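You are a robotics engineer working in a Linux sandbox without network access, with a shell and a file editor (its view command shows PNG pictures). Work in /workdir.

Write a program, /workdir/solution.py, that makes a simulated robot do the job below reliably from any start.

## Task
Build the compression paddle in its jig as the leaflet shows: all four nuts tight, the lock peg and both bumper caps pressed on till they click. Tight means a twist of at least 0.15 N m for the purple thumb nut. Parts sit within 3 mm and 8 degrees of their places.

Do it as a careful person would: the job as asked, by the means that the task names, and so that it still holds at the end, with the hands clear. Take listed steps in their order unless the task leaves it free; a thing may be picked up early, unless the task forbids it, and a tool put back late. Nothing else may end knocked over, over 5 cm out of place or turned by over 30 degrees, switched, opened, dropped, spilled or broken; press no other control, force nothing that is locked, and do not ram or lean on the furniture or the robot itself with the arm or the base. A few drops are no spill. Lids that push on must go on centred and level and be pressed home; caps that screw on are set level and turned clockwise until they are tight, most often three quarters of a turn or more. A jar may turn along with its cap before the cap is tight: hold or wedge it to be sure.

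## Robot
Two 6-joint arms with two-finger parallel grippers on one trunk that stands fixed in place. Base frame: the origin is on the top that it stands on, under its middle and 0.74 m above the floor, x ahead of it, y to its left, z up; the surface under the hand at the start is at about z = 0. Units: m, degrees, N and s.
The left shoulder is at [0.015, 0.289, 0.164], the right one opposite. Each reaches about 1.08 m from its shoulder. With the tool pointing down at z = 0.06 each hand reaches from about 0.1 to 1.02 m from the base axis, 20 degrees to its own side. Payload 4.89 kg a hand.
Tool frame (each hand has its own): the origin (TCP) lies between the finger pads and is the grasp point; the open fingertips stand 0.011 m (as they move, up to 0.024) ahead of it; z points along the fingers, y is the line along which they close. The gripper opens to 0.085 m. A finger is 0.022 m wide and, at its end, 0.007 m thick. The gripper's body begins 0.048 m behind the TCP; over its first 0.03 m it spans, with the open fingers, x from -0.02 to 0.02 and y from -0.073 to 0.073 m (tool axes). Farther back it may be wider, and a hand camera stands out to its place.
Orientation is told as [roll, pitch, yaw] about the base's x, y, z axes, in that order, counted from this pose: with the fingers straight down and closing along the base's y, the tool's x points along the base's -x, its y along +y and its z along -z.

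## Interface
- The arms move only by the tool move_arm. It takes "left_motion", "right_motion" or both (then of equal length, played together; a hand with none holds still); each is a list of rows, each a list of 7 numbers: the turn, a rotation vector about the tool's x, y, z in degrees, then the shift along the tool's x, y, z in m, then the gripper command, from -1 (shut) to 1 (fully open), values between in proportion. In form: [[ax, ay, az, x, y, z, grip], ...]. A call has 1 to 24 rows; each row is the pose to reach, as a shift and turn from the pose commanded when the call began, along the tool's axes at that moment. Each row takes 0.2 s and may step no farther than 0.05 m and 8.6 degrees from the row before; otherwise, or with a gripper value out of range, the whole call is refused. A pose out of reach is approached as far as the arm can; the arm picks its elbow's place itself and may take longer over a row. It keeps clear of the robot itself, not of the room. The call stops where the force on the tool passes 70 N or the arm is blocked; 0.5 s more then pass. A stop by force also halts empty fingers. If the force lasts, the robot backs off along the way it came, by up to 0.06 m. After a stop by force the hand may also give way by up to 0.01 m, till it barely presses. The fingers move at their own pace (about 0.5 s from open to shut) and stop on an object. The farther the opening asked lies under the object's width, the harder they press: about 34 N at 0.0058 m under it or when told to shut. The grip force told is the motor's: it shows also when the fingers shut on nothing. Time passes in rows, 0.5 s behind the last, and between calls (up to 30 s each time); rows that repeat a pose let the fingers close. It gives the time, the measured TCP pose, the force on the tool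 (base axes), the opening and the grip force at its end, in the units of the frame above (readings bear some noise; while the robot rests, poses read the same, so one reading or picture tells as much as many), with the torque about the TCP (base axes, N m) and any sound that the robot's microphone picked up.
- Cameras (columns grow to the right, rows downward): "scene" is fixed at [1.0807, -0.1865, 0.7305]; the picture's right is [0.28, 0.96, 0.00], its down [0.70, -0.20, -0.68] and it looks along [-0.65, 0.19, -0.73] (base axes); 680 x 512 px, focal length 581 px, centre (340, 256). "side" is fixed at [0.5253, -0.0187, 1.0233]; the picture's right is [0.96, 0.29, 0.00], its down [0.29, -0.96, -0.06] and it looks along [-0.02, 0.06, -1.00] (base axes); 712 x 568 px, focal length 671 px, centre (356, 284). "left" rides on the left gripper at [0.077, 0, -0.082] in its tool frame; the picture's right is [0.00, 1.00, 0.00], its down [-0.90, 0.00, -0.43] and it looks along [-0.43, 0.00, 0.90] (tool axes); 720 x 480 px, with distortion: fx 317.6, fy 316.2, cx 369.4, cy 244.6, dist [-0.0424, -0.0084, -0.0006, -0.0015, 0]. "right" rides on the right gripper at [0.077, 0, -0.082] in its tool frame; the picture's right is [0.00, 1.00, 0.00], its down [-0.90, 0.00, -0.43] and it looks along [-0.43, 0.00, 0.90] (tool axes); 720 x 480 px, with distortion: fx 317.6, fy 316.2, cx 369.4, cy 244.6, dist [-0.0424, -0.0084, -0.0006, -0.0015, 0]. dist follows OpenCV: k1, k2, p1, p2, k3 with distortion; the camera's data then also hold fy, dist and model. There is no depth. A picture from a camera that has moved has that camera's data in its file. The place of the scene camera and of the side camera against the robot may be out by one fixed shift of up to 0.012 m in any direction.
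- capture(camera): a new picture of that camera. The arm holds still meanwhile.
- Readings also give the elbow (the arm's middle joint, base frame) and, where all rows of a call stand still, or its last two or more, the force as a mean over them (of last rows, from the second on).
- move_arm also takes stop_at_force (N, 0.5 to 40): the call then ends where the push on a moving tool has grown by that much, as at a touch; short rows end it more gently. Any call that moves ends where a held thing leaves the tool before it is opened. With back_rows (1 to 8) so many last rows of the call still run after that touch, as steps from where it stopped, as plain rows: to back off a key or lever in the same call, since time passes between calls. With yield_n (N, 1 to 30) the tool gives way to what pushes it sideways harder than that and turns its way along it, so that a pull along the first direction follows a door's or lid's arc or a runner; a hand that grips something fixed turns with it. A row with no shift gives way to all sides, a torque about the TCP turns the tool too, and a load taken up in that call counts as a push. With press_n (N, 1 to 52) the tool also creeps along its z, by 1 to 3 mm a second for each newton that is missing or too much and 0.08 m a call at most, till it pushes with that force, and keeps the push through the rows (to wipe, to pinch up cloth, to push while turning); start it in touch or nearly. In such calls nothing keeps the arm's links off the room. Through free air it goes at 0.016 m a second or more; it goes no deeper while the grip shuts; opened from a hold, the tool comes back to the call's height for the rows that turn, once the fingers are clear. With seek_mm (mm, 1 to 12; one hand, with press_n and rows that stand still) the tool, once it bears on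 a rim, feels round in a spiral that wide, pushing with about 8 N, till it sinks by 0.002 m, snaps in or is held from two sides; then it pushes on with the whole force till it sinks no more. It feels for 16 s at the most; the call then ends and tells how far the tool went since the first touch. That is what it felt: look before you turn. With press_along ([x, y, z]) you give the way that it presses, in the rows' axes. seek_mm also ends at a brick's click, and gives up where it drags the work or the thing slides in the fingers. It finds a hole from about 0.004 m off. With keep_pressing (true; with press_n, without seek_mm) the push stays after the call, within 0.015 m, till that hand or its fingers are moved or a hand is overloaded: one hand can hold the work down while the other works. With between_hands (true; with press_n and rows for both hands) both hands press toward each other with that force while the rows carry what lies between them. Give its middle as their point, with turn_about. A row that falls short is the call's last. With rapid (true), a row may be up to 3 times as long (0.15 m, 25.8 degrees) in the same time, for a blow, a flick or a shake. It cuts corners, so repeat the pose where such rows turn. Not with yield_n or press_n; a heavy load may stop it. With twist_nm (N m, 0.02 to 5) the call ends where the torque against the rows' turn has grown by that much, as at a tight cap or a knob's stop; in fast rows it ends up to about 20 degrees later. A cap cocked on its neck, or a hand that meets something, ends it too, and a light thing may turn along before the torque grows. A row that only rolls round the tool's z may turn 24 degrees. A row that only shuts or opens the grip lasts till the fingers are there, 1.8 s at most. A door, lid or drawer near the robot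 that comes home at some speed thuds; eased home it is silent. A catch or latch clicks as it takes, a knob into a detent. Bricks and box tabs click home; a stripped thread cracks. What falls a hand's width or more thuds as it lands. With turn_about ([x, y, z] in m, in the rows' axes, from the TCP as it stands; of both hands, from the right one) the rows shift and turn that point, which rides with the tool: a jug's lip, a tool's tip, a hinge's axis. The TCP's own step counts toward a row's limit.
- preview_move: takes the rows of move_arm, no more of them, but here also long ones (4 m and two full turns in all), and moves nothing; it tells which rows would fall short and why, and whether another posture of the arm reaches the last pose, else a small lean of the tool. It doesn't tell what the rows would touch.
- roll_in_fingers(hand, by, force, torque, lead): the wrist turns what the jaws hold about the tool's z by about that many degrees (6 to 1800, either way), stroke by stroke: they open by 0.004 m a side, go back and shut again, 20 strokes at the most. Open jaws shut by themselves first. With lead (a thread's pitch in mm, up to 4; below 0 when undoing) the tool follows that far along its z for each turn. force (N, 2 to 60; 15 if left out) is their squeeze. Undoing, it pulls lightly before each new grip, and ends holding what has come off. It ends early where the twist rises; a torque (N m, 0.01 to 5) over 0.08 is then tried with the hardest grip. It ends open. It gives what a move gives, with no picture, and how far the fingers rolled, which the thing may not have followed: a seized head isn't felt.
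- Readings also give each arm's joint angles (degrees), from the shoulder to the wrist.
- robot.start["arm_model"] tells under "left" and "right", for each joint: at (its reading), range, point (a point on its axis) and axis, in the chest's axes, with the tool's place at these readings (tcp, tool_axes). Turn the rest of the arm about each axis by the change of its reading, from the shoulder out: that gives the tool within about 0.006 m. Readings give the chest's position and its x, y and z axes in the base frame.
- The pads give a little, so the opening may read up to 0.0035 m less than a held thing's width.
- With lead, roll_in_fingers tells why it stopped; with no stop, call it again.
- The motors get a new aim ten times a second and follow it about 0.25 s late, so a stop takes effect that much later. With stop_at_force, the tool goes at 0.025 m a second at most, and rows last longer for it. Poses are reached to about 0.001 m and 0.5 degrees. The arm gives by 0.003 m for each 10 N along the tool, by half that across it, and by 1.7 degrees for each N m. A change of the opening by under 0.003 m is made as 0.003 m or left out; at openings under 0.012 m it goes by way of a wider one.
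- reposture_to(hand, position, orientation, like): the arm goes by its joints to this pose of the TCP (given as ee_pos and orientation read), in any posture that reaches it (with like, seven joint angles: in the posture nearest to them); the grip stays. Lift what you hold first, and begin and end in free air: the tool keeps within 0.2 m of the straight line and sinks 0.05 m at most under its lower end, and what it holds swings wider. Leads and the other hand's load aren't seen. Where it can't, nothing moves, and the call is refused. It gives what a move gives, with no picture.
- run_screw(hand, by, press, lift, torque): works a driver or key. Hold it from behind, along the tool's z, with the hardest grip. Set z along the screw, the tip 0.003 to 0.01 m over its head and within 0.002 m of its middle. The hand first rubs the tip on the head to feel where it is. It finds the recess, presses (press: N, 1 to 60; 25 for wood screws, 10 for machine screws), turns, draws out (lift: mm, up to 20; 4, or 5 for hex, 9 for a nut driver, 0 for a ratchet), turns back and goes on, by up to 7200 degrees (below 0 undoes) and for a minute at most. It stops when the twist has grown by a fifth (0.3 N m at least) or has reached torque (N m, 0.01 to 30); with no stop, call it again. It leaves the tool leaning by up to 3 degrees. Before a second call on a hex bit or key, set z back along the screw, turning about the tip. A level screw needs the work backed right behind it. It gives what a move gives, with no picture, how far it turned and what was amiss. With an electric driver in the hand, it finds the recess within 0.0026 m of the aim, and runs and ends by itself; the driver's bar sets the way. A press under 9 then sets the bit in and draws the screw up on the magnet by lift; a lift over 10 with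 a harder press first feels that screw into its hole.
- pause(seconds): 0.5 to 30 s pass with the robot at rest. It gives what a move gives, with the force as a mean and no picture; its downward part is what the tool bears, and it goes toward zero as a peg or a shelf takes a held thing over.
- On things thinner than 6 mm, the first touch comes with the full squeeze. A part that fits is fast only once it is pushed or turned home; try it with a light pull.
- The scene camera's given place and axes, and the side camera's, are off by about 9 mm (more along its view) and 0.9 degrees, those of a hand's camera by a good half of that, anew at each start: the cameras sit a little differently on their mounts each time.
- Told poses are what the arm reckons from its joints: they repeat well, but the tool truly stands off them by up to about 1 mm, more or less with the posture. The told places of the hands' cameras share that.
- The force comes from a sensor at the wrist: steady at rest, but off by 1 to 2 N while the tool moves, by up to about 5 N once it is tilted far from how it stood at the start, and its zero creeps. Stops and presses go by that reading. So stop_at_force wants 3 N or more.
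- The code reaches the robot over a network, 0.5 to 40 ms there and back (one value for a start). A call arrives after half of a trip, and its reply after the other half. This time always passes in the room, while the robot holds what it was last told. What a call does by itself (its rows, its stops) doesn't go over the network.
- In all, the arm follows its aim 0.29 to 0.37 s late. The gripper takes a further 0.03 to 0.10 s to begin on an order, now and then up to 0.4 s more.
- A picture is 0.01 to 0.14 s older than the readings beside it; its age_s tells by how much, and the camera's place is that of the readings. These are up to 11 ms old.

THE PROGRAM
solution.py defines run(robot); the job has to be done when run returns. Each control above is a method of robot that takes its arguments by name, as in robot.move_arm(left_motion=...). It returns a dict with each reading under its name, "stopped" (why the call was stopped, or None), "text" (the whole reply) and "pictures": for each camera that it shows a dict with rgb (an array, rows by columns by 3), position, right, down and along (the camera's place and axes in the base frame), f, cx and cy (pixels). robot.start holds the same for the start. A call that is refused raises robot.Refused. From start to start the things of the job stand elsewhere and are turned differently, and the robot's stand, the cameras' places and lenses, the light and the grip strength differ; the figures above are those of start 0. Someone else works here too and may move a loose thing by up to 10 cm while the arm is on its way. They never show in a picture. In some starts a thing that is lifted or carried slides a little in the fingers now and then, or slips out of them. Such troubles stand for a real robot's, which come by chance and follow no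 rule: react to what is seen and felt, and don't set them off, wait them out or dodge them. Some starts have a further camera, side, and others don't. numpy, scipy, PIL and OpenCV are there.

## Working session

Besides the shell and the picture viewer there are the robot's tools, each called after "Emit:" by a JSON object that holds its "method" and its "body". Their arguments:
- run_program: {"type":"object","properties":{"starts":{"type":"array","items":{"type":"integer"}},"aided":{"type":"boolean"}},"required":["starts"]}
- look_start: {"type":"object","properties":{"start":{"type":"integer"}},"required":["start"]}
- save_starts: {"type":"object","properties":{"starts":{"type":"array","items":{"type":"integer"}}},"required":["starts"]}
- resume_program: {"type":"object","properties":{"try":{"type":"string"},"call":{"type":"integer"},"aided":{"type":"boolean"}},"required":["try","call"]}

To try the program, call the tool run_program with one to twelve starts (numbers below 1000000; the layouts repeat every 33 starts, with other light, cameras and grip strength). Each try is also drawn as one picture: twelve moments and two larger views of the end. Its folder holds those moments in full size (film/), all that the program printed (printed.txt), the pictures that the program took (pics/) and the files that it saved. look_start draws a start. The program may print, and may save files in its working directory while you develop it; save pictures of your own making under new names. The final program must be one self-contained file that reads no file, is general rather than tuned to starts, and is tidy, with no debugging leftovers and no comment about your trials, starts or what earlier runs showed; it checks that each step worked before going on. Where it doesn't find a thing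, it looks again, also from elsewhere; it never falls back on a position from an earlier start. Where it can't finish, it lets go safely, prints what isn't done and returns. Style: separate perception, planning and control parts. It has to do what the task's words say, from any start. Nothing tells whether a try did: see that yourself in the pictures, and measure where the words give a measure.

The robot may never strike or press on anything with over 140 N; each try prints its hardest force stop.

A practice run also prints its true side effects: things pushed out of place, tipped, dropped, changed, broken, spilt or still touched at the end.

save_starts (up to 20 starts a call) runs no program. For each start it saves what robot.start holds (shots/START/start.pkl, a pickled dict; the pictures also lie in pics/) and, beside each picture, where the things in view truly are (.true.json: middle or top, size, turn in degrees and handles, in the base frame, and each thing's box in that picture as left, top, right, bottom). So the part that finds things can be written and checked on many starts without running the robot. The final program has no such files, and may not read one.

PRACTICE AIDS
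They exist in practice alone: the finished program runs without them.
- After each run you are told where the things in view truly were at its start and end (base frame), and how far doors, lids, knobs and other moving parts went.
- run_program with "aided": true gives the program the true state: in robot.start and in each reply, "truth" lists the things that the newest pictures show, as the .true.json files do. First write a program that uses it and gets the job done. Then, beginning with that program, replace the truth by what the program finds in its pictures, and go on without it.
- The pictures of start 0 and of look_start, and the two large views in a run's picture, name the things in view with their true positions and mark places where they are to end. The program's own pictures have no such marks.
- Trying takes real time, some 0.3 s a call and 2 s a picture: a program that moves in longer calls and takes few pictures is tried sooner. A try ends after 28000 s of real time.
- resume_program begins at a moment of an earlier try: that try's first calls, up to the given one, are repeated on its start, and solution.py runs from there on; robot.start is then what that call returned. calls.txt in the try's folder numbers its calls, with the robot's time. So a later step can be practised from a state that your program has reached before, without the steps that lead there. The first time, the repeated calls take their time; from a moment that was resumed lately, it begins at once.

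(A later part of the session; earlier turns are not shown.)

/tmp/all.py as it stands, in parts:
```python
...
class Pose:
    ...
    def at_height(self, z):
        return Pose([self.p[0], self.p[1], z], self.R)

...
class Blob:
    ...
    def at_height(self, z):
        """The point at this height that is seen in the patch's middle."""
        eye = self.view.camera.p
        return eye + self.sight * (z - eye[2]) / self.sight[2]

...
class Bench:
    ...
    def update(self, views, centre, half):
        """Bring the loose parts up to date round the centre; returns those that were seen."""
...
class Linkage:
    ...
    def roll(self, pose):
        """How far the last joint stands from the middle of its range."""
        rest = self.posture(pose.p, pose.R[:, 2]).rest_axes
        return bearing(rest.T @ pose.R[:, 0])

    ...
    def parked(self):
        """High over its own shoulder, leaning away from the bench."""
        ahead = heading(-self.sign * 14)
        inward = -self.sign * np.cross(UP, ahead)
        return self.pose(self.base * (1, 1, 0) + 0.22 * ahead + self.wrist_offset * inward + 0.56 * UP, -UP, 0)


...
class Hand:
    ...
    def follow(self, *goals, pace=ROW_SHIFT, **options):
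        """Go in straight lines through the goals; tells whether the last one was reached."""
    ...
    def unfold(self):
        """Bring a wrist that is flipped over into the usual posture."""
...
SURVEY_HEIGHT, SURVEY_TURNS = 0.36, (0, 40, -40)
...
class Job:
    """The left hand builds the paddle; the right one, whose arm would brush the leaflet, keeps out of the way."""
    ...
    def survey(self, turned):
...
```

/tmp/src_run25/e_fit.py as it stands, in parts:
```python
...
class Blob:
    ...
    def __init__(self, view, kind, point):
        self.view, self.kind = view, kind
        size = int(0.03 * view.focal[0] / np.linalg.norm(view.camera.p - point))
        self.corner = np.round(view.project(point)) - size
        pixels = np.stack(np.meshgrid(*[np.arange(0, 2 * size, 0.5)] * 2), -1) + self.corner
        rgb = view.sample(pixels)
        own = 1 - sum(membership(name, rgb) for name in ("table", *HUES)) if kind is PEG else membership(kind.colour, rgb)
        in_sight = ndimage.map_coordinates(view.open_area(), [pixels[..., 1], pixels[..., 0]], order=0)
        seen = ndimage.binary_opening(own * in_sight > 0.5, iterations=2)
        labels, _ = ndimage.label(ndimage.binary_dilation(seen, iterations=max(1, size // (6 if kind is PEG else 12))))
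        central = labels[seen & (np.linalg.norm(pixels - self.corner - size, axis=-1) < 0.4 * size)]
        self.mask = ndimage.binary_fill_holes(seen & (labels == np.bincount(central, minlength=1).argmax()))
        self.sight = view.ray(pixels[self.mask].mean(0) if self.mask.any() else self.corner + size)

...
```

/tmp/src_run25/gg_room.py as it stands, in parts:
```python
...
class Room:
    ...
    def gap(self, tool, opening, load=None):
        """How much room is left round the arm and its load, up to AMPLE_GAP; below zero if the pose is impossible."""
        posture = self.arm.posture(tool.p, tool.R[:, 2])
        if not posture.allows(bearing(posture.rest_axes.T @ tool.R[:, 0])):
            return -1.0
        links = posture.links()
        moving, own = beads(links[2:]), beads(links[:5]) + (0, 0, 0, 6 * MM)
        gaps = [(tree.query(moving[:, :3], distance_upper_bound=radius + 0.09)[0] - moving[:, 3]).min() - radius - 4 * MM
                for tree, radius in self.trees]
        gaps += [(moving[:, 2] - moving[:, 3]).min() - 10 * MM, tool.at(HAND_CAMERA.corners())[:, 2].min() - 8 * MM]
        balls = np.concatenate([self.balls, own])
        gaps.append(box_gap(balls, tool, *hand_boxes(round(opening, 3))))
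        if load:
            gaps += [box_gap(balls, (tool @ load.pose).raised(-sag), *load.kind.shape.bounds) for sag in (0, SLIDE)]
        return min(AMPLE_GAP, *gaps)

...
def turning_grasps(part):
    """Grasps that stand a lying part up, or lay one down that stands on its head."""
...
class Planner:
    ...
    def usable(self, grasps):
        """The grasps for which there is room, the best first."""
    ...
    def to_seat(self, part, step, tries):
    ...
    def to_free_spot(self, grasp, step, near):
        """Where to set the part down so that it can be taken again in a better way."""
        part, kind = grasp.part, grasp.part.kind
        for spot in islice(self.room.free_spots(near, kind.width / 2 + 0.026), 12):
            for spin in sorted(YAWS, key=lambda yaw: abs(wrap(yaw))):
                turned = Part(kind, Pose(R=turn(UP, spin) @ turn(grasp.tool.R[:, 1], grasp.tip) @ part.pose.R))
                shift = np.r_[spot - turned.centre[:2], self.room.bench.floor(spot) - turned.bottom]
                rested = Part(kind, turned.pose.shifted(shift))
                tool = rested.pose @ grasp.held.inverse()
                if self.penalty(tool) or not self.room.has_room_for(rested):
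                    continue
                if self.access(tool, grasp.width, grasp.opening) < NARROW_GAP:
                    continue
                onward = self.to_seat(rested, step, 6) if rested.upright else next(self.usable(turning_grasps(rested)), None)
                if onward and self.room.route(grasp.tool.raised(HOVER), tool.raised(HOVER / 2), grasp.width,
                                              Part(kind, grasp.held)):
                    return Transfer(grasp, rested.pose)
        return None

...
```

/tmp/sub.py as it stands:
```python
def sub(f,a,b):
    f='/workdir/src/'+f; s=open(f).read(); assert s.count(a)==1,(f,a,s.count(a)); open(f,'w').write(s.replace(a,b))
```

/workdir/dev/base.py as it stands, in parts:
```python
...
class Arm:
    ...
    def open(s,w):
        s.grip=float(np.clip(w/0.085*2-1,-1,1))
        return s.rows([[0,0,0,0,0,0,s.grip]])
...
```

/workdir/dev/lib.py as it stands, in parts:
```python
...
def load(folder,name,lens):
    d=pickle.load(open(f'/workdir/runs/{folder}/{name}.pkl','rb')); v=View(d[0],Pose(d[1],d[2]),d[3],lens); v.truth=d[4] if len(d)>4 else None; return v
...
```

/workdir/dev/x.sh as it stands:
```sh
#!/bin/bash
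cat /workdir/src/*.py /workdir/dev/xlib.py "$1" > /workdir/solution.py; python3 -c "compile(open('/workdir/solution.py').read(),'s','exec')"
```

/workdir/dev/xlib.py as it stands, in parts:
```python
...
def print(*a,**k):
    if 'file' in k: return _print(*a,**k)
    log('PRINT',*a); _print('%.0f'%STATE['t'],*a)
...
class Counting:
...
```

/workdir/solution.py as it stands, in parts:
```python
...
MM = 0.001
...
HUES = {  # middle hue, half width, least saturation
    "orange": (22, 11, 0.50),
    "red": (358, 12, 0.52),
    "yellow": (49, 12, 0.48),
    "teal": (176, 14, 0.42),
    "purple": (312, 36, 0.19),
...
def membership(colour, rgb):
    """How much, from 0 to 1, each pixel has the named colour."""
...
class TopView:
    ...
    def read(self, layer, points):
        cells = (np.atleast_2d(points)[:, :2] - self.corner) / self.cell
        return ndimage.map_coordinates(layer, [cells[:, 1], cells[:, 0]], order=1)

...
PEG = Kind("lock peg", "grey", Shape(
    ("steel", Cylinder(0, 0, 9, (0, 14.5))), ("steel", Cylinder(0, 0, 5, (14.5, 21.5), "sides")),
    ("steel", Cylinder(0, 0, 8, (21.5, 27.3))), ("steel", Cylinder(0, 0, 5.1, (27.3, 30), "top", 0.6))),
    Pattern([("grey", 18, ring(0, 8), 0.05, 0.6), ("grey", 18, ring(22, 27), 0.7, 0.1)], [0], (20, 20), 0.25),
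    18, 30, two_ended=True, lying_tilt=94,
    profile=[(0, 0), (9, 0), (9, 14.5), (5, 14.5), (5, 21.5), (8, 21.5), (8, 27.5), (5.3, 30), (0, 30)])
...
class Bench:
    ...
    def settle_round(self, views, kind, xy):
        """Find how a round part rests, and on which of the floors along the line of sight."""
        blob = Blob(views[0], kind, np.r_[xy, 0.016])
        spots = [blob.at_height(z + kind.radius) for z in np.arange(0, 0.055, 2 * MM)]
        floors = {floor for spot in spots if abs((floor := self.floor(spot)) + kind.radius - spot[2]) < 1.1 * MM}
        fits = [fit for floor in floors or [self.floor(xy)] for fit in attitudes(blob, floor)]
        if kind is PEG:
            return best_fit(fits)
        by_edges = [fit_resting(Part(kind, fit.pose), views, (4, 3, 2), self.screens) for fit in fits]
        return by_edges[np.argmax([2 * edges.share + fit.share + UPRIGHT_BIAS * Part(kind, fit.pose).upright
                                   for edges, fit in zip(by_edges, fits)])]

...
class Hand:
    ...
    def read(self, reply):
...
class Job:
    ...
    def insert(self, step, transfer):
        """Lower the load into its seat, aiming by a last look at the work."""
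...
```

```bash
cd /workdir && python - <<'E'
import pickle,glob,re
for f in sorted(glob.glob('shots/*/start.pkl'),key=lambda f:int(f.split('/')[1])):
    s=pickle.load(open(f,'rb'))
    print(f.split('/')[1],[round(v) for v in s['left_joint angles']],[round(v,2) for v in s['left_ee_pos']],[round(v) for v in s['right_joint angles']],[round(v,2) for v in s['right_ee_pos']])
E
```

```text
0 [19, 10, 0, 85, 95, 90, 19] [0.55, 0.11, 0.31] [-3, -1, 0, 100, 100, 90, -3] [0.55, -0.31, 0.28]
1 [17, 9, 0, 92, 101, 90, 17] [0.55, 0.13, 0.27] [14, -32, 0, 135, 131, 90, 14] [0.37, -0.2, 0.27]
2 [-5, 14, 0, 86, 99, 90, -6] [0.66, 0.34, 0.27] [15, -8, 0, 106, 97, 90, 15] [0.44, -0.18, 0.29]
3 [5, 14, 0, 80, 94, 90, 5] [0.64, 0.23, 0.3] [8, -15, 0, 114, 99, 90, 8] [0.41, -0.23, 0.27]
4 [12, 2, 0, 90, 91, 90, 12] [0.53, 0.19, 0.34] [18, -19, 0, 125, 105, 90, 18] [0.34, -0.19, 0.22]
5 [20, 11, 0, 89, 100, 90, 20] [0.55, 0.1, 0.27] [19, 7, 0, 82, 269, -90, -161] [0.34, -0.18, 0.35]
6 [13, 11, 0, 89, 100, 90, 13] [0.58, 0.16, 0.27] [16, -23, 0, 117, 94, 90, 16] [0.33, -0.2, 0.29]
7 [7, 10, 0, 87, 97, 90, 7] [0.61, 0.22, 0.29] [12, 4, 0, 100, 104, 90, 12] [0.53, -0.18, 0.25]
8 [6, 5, 0, 100, 105, 90, 6] [0.56, 0.24, 0.25] [3, 17, 0, 85, 103, 90, 3] [0.66, -0.26, 0.24]
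9 [15, 7, 0, 98, 105, 90, 15] [0.54, 0.16, 0.24] [21, -16, 0, 119, 103, 90, 21] [0.35, -0.17, 0.24]
10 [19, 10, 0, 80, 89, 90, 19] [0.55, 0.11, 0.35] [5, -20, 0, 110, 90, 90, 5] [0.4, -0.26, 0.32]
11 [6, -4, 0, 95, 91, 90, 6] [0.51, 0.24, 0.34] [10, 14, 0, 88, 102, 90, 10] [0.61, -0.18, 0.26]
12 [16, 7, 0, 86, 93, 90, 16] [0.54, 0.14, 0.32] [7, -17, 0, 109, 92, 90, 7] [0.41, -0.24, 0.32]
13 [15, 18, 0, 84, 103, 90, 15] [0.62, 0.13, 0.24] [11, -13, 0, 101, 88, 90, 11] [0.43, -0.21, 0.35]
14 [17, 8, 0, 84, 92, 90, 17] [0.55, 0.13, 0.33] [12, -29, 0, 118, 89, 90, 12] [0.31, -0.23, 0.3]
15 [10, 2, 0, 103, 105, 90, 10] [0.52, 0.2, 0.24] [14, -26, 0, 121, 95, 90, 14] [0.32, -0.22, 0.27]
16 [-4, -5, 0, 96, 90, 90, -4] [0.52, 0.32, 0.34] [12, 4, 0, 97, 101, 90, 12] [0.53, -0.18, 0.27]
17 [14, 6, 0, 96, 102, 90, 14] [0.54, 0.16, 0.26] [6, -17, 0, 117, 100, 90, 6] [0.41, -0.25, 0.26]
18 [8, 5, 0, 97, 102, 90, 8] [0.56, 0.21, 0.26] [12, 2, 0, 91, 93, 90, 12] [0.53, -0.19, 0.32]
19 [19, 10, 0, 91, 101, 90, 19] [0.55, 0.11, 0.26] [16, -24, 0, 118, 94, 90, 16] [0.33, -0.21, 0.28]
20 [10, 1, 0, 97, 98, 90, 10] [0.52, 0.2, 0.29] [18, -22, 0, 117, 96, 90, 17] [0.34, -0.19, 0.28]
21 [12, 16, 0, 80, 96, 90, 13] [0.63, 0.16, 0.29] [14, -13, 0, 128, 115, 90, 14] [0.37, -0.2, 0.17]
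22 [9, 17, 0, 84, 101, 90, 9] [0.64, 0.19, 0.25] [2, -8, 0, 105, 98, 90, 1] [0.49, -0.27, 0.29]
23 [8, 10, 0, 94, 105, 90, 8] [0.59, 0.21, 0.24] [11, -13, 0, 105, 92, 90, 11] [0.42, -0.21, 0.32]
24 [16, 8, 0, 96, 104, 90, 16] [0.54, 0.14, 0.25] [15, -25, 0, 120, 95, 90, 14] [0.33, -0.21, 0.27]
25 [15, 6, 0, 95, 101, 90, 15] [0.54, 0.16, 0.27] [-3, 6, 0, 86, 92, 90, -3] [0.6, -0.32, 0.33]
26 [3, 1, 0, 97, 98, 90, 3] [0.55, 0.26, 0.29] [-3, 7, 0, 92, 99, 90, -3] [0.61, -0.31, 0.28]
27 [5, 4, 0, 90, 93, 90, 5] [0.57, 0.24, 0.32] [8, -16, 0, 106, 89, 90, 8] [0.41, -0.24, 0.33]
28 [2, 10, 0, 84, 94, 90, 2] [0.62, 0.27, 0.31] [15, -8, 0, 100, 92, 90, 15] [0.44, -0.18, 0.33]
29 [11, 2, 0, 94, 96, 90, 11] [0.53, 0.19, 0.31] [17, -22, 0, 107, 85, 90, 17] [0.34, -0.19, 0.35]
30 [3, 9, 0, 89, 98, 90, 3] [0.6, 0.25, 0.29] [3, -7, 0, 99, 93, 90, 3] [0.49, -0.26, 0.33]
31 [19, 10, 0, 88, 99, 90, 19] [0.55, 0.11, 0.28] [13, -10, 0, 108, 98, 90, 13] [0.43, -0.19, 0.28]
32 [12, 11, 0, 81, 92, 90, 12] [0.59, 0.16, 0.33] [-1, -10, 0, 104, 94, 90, -1] [0.48, -0.29, 0.31]
33 [12, 3, 0, 93, 96, 90, 12] [0.53, 0.18, 0.3] [-4, 13, 0, 84, 97, 90, -4] [0.65, -0.33, 0.29]
34 [16, 7, 0, 87, 94, 90, 16] [0.54, 0.14, 0.32] [14, -13, 0, 128, 115, 90, 14] [0.37, -0.2, 0.17]
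35 [2, 6, 0, 89, 94, 90, 2] [0.59, 0.27, 0.32] [11, -13, 0, 108, 95, 90, 11] [0.42, -0.21, 0.3]
66 [10, 18, 0, 84, 102, 90, 10] [0.64, 0.18, 0.25] [-10, 1, 0, 99, 100, 90, -10] [0.57, -0.37, 0.28]
67 [18, 9, 0, 82, 91, 90, 18] [0.55, 0.12, 0.34] [14, -32, 0, 135, 131, 90, 14] [0.37, -0.2, 0.27]
```

```bash
cd /workdir && cat > dev/e20.py <<'E'
def run(robot):
    st=robot.start
    print(st['arm_model']['left']['range'])
    j=st['left_joint angles']
    r=robot.reposture_to(hand='left',position=[0.42,0.18,0.33],orientation=[0,0,0],like=[19,7,0,82,269,-90,-161])
    print(r['left_joint angles'],r['left_ee_pos'],r['left_orientation'])
    fake=dict(st); fake.update({k:v for k,v in r.items() if k.startswith(('left_','right_'))})
    c=Counting(robot,fake); job=Job(c)
    print('flipped',job.hand.arm.flipped)
    job.idle.follow(job.idle.aim.at_height(max(SURVEY_HEIGHT, job.idle.aim.p[2])), job.idle.arm.parked())
    job.hand.unfold()
    r=robot.pause(seconds=0.5)
    print(r['left_joint angles'],r['left_ee_pos'],r['left_orientation'], job.hand.arm.roll(job.hand.pose))
    views=job.survey(0)
    r=robot.pause(seconds=0.5)
    print(len(views),r['left_joint angles'])
E
dev/x.sh dev/e20.py
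```

```text
(no output)
```

Emit:
{"method": "run_program", "body": {"starts": [0,5]}}

```text
start 0: the program ran to its end; ended at 38 s after 17 calls; force stops 0; side effects: none; picture: runs/026_start0/film.png
truly, at the start (base frame, m): black paddle jig middle [0.387, -0.049, 0.018], turned 56.0 degrees; grey carrier block middle [0.504, -0.26, 0.027], turned 135.0 degrees; clear spot cup middle [0.143, 0.09, 0.027], turned 136.0 degrees; silver side arm middle [0.544, -0.199, 0.014], turned -135.0 degrees; red coding pin middle [0.624, -0.004, 0.006], turned 132.0 degrees; silver side arm middle [0.585, -0.158, 0.014], turned -135.0 degrees; yellow coding pin middle [0.68, -0.129, 0.016], turned 143.0 degrees; purple thumb nut middle [0.265, 0.121, 0.011], turned 136.0 degrees; purple thumb nut middle [0.184, 0.264, 0.011], turned -35.0 degrees; purple thumb nut middle [0.312, 0.17, 0.011], turned 136.0 degrees; purple thumb nut middle [0.22, 0.29, 0.011], turned -110.0 degrees; teal bumper cap middle [0.741, -0.227, 0.007], turned -81.0 degrees; teal bumper cap middle [0.679, -0.084, 0.007], turned 128.0 degrees; steel lock peg middle [0.211, 0.222, 0.013], turned -10.0 degrees; paddle arm tray middle [0.573, -0.191, 0.006], turned 135.0 degrees; paddle leaflet middle [0.197, -0.214, 0.133], turned 134.0 degrees
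truly, at the end (base frame, m): black paddle jig middle [0.387, -0.049, 0.018], turned 56.0 degrees; grey carrier block middle [0.504, -0.26, 0.027], turned 135.0 degrees; clear spot cup middle [0.143, 0.09, 0.027], turned 136.0 degrees; silver side arm middle [0.544, -0.199, 0.014], turned -135.0 degrees; red coding pin middle [0.624, -0.004, 0.006], turned 132.0 degrees; silver side arm middle [0.585, -0.158, 0.014], turned -135.0 degrees; yellow coding pin middle [0.68, -0.129, 0.016], turned 143.0 degrees; purple thumb nut middle [0.265, 0.121, 0.011], turned 136.0 degrees; purple thumb nut middle [0.184, 0.264, 0.011], turned -35.0 degrees; purple thumb nut middle [0.312, 0.17, 0.011], turned 136.0 degrees; purple thumb nut middle [0.22, 0.29, 0.011], turned -110.0 degrees; teal bumper cap middle [0.741, -0.227, 0.007], turned -81.0 degrees; teal bumper cap middle [0.679, -0.084, 0.007], turned 128.0 degrees; steel lock peg middle [0.211, 0.222, 0.013], turned -10.0 degrees; paddle leaflet middle [0.197, -0.214, 0.133], turned 134.0 degrees; paddle cup tray middle [0.2, 0.149, 0.006], turned 136.0 degrees
0 [[-170.0, 170.0], [-95.0, 112.0], [0.0, 0.0], [2.0, 164.0], [-66.0, 273.0], [-170.0, 170.0], [-175.0, 175.0]]
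0 [15.6, 16.4, 0.0, 73.7, 270.0, -89.9, -164.5] [0.4202, 0.1801, 0.3296] [0.0, 0.1, -0.1]
0 flipped True
17 [12.5, 3.0, 0.0, 71.7, 74.7, 89.7, -0.3] [0.5193, 0.1802, 0.4504] [-0.3, -0.1, -12.7] 0.2703001870862894
37 5 [37.5, -1.3, 0.0, 89.4, 88.0, 90.1, 82.5]

start 5: the program ran to its end; ended at 35 s after 16 calls; force stops 0; side effects: none; picture: runs/026_start5/film.png
truly, at the start (base frame, m): black paddle jig middle [0.354, -0.056, 0.018], turned 135.0 degrees; grey carrier block middle [0.455, -0.3, 0.027], turned 132.0 degrees; clear spot cup middle [0.116, 0.053, 0.027], turned 137.0 degrees; silver side arm middle [0.498, -0.241, 0.014], turned -138.0 degrees; red coding pin middle [0.397, 0.091, 0.012], turned -91.0 degrees; silver side arm middle [0.541, -0.202, 0.014], turned -138.0 degrees; yellow coding pin middle [0.611, -0.188, 0.016], turned 37.0 degrees; purple thumb nut middle [0.237, 0.086, 0.011], turned 137.0 degrees; purple thumb nut middle [0.133, 0.13, 0.011], turned -41.0 degrees; purple thumb nut middle [0.284, 0.136, 0.011], turned 137.0 degrees; purple thumb nut middle [0.21, 0.243, 0.011], turned -13.0 degrees; teal bumper cap middle [0.697, -0.171, 0.007], turned -114.0 degrees; teal bumper cap middle [0.511, -0.012, 0.007], turned 59.0 degrees; steel lock peg middle [0.156, 0.232, 0.013], turned 60.0 degrees; paddle leaflet middle [0.175, -0.261, 0.133], turned 134.0 degrees; paddle arm tray middle [0.527, -0.235, 0.006], turned 132.0 degrees
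truly, at the end (base frame, m): black paddle jig middle [0.354, -0.056, 0.018], turned 135.0 degrees; grey carrier block middle [0.455, -0.3, 0.027], turned 132.0 degrees; clear spot cup middle [0.116, 0.053, 0.027], turned 137.0 degrees; silver side arm middle [0.498, -0.241, 0.014], turned -138.0 degrees; red coding pin middle [0.397, 0.091, 0.012], turned -91.0 degrees; silver side arm middle [0.541, -0.202, 0.014], turned -138.0 degrees; yellow coding pin middle [0.611, -0.188, 0.016], turned 37.0 degrees; purple thumb nut middle [0.237, 0.086, 0.011], turned 137.0 degrees; purple thumb nut middle [0.133, 0.13, 0.011], turned -41.0 degrees; purple thumb nut middle [0.284, 0.136, 0.011], turned 137.0 degrees; purple thumb nut middle [0.21, 0.243, 0.011], turned -13.0 degrees; teal bumper cap middle [0.697, -0.171, 0.007], turned -114.0 degrees; teal bumper cap middle [0.511, -0.012, 0.007], turned 59.0 degrees; steel lock peg middle [0.156, 0.232, 0.013], turned 60.0 degrees; paddle cup tray middle [0.172, 0.113, 0.006], turned 137.0 degrees; paddle leaflet middle [0.175, -0.261, 0.133], turned 134.0 degrees
0 [[-170.0, 170.0], [-95.0, 112.0], [0.0, 0.0], [2.0, 164.0], [-66.0, 273.0], [-170.0, 170.0], [-175.0, 175.0]]
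0 [15.5, 16.4, 0.0, 73.5, 269.8, -89.9, -164.6] [0.4206, 0.1798, 0.3301] [-0.1, 0.1, -0.1]
0 flipped True
14 [12.5, 3.1, 0.0, 71.7, 74.7, 90.0, 0.0] [0.5201, 0.1805, 0.4493] [0.0, 0.0, -12.6] 0.09748378437323897
34 5 [37.7, -1.1, 0.0, 89.1, 87.7, 90.2, 82.9]
```

```bash
cd /workdir && cat /tmp/sub.py; python - <<'E'
import sys; sys.path.insert(0,'/tmp')
from sub import sub
sub('e_fit.py','''        own = 1 - sum(membership(name, rgb) for name in ("table", *HUES)) if kind is PEG else membership(kind.colour, rgb)
''','''        if kind is PEG:
            own = 1 - sum(membership(name, rgb) for name in ("table", *HUES))
        else:
            own = membership(kind.colour, rgb)
''')
sub('gg_room.py','''        gaps = [(tree.query(moving[:, :3], distance_upper_bound=radius + 0.09)[0] - moving[:, 3]).min() - radius - 4 * MM
                for tree, radius in self.trees]
''','''        gaps = [(tree.query(moving[:, :3], distance_upper_bound=radius + 0.09)[0] - moving[:, 3]).min()
                - radius - 4 * MM for tree, radius in self.trees]
''')
sub('gg_room.py','''                onward = self.to_seat(rested, step, 6) if rested.upright else next(self.usable(turning_grasps(rested)), None)
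''','''                onward = (self.to_seat(rested, step, 6) if rested.upright
                          else next(self.usable(turning_grasps(rested)), None))
''')
E
awk 'length>120{print FILENAME":"FNR": "length}' src/*.py; cat src/*.py > solution.py; python -c "compile(open('solution.py').read(),'s','exec')"; grep -n -i -E "truth|pickle|open\(|debug|start [0-9]|run [0-9]" solution.py; md5sum solution.py; rm -rf /tmp/src_run27; cp -r src /tmp/src_run27
```

```text
def sub(f,a,b):
    f='/workdir/src/'+f; s=open(f).read(); assert s.count(a)==1,(f,a,s.count(a)); open(f,'w').write(s.replace(a,b))
1045:            if not best or not self.lies_in_the_open(top, kind, xy):
1071:    def lies_in_the_open(self, top, kind, xy):
ed0f32e844df51134f7d62299a0535cf  solution.py
```

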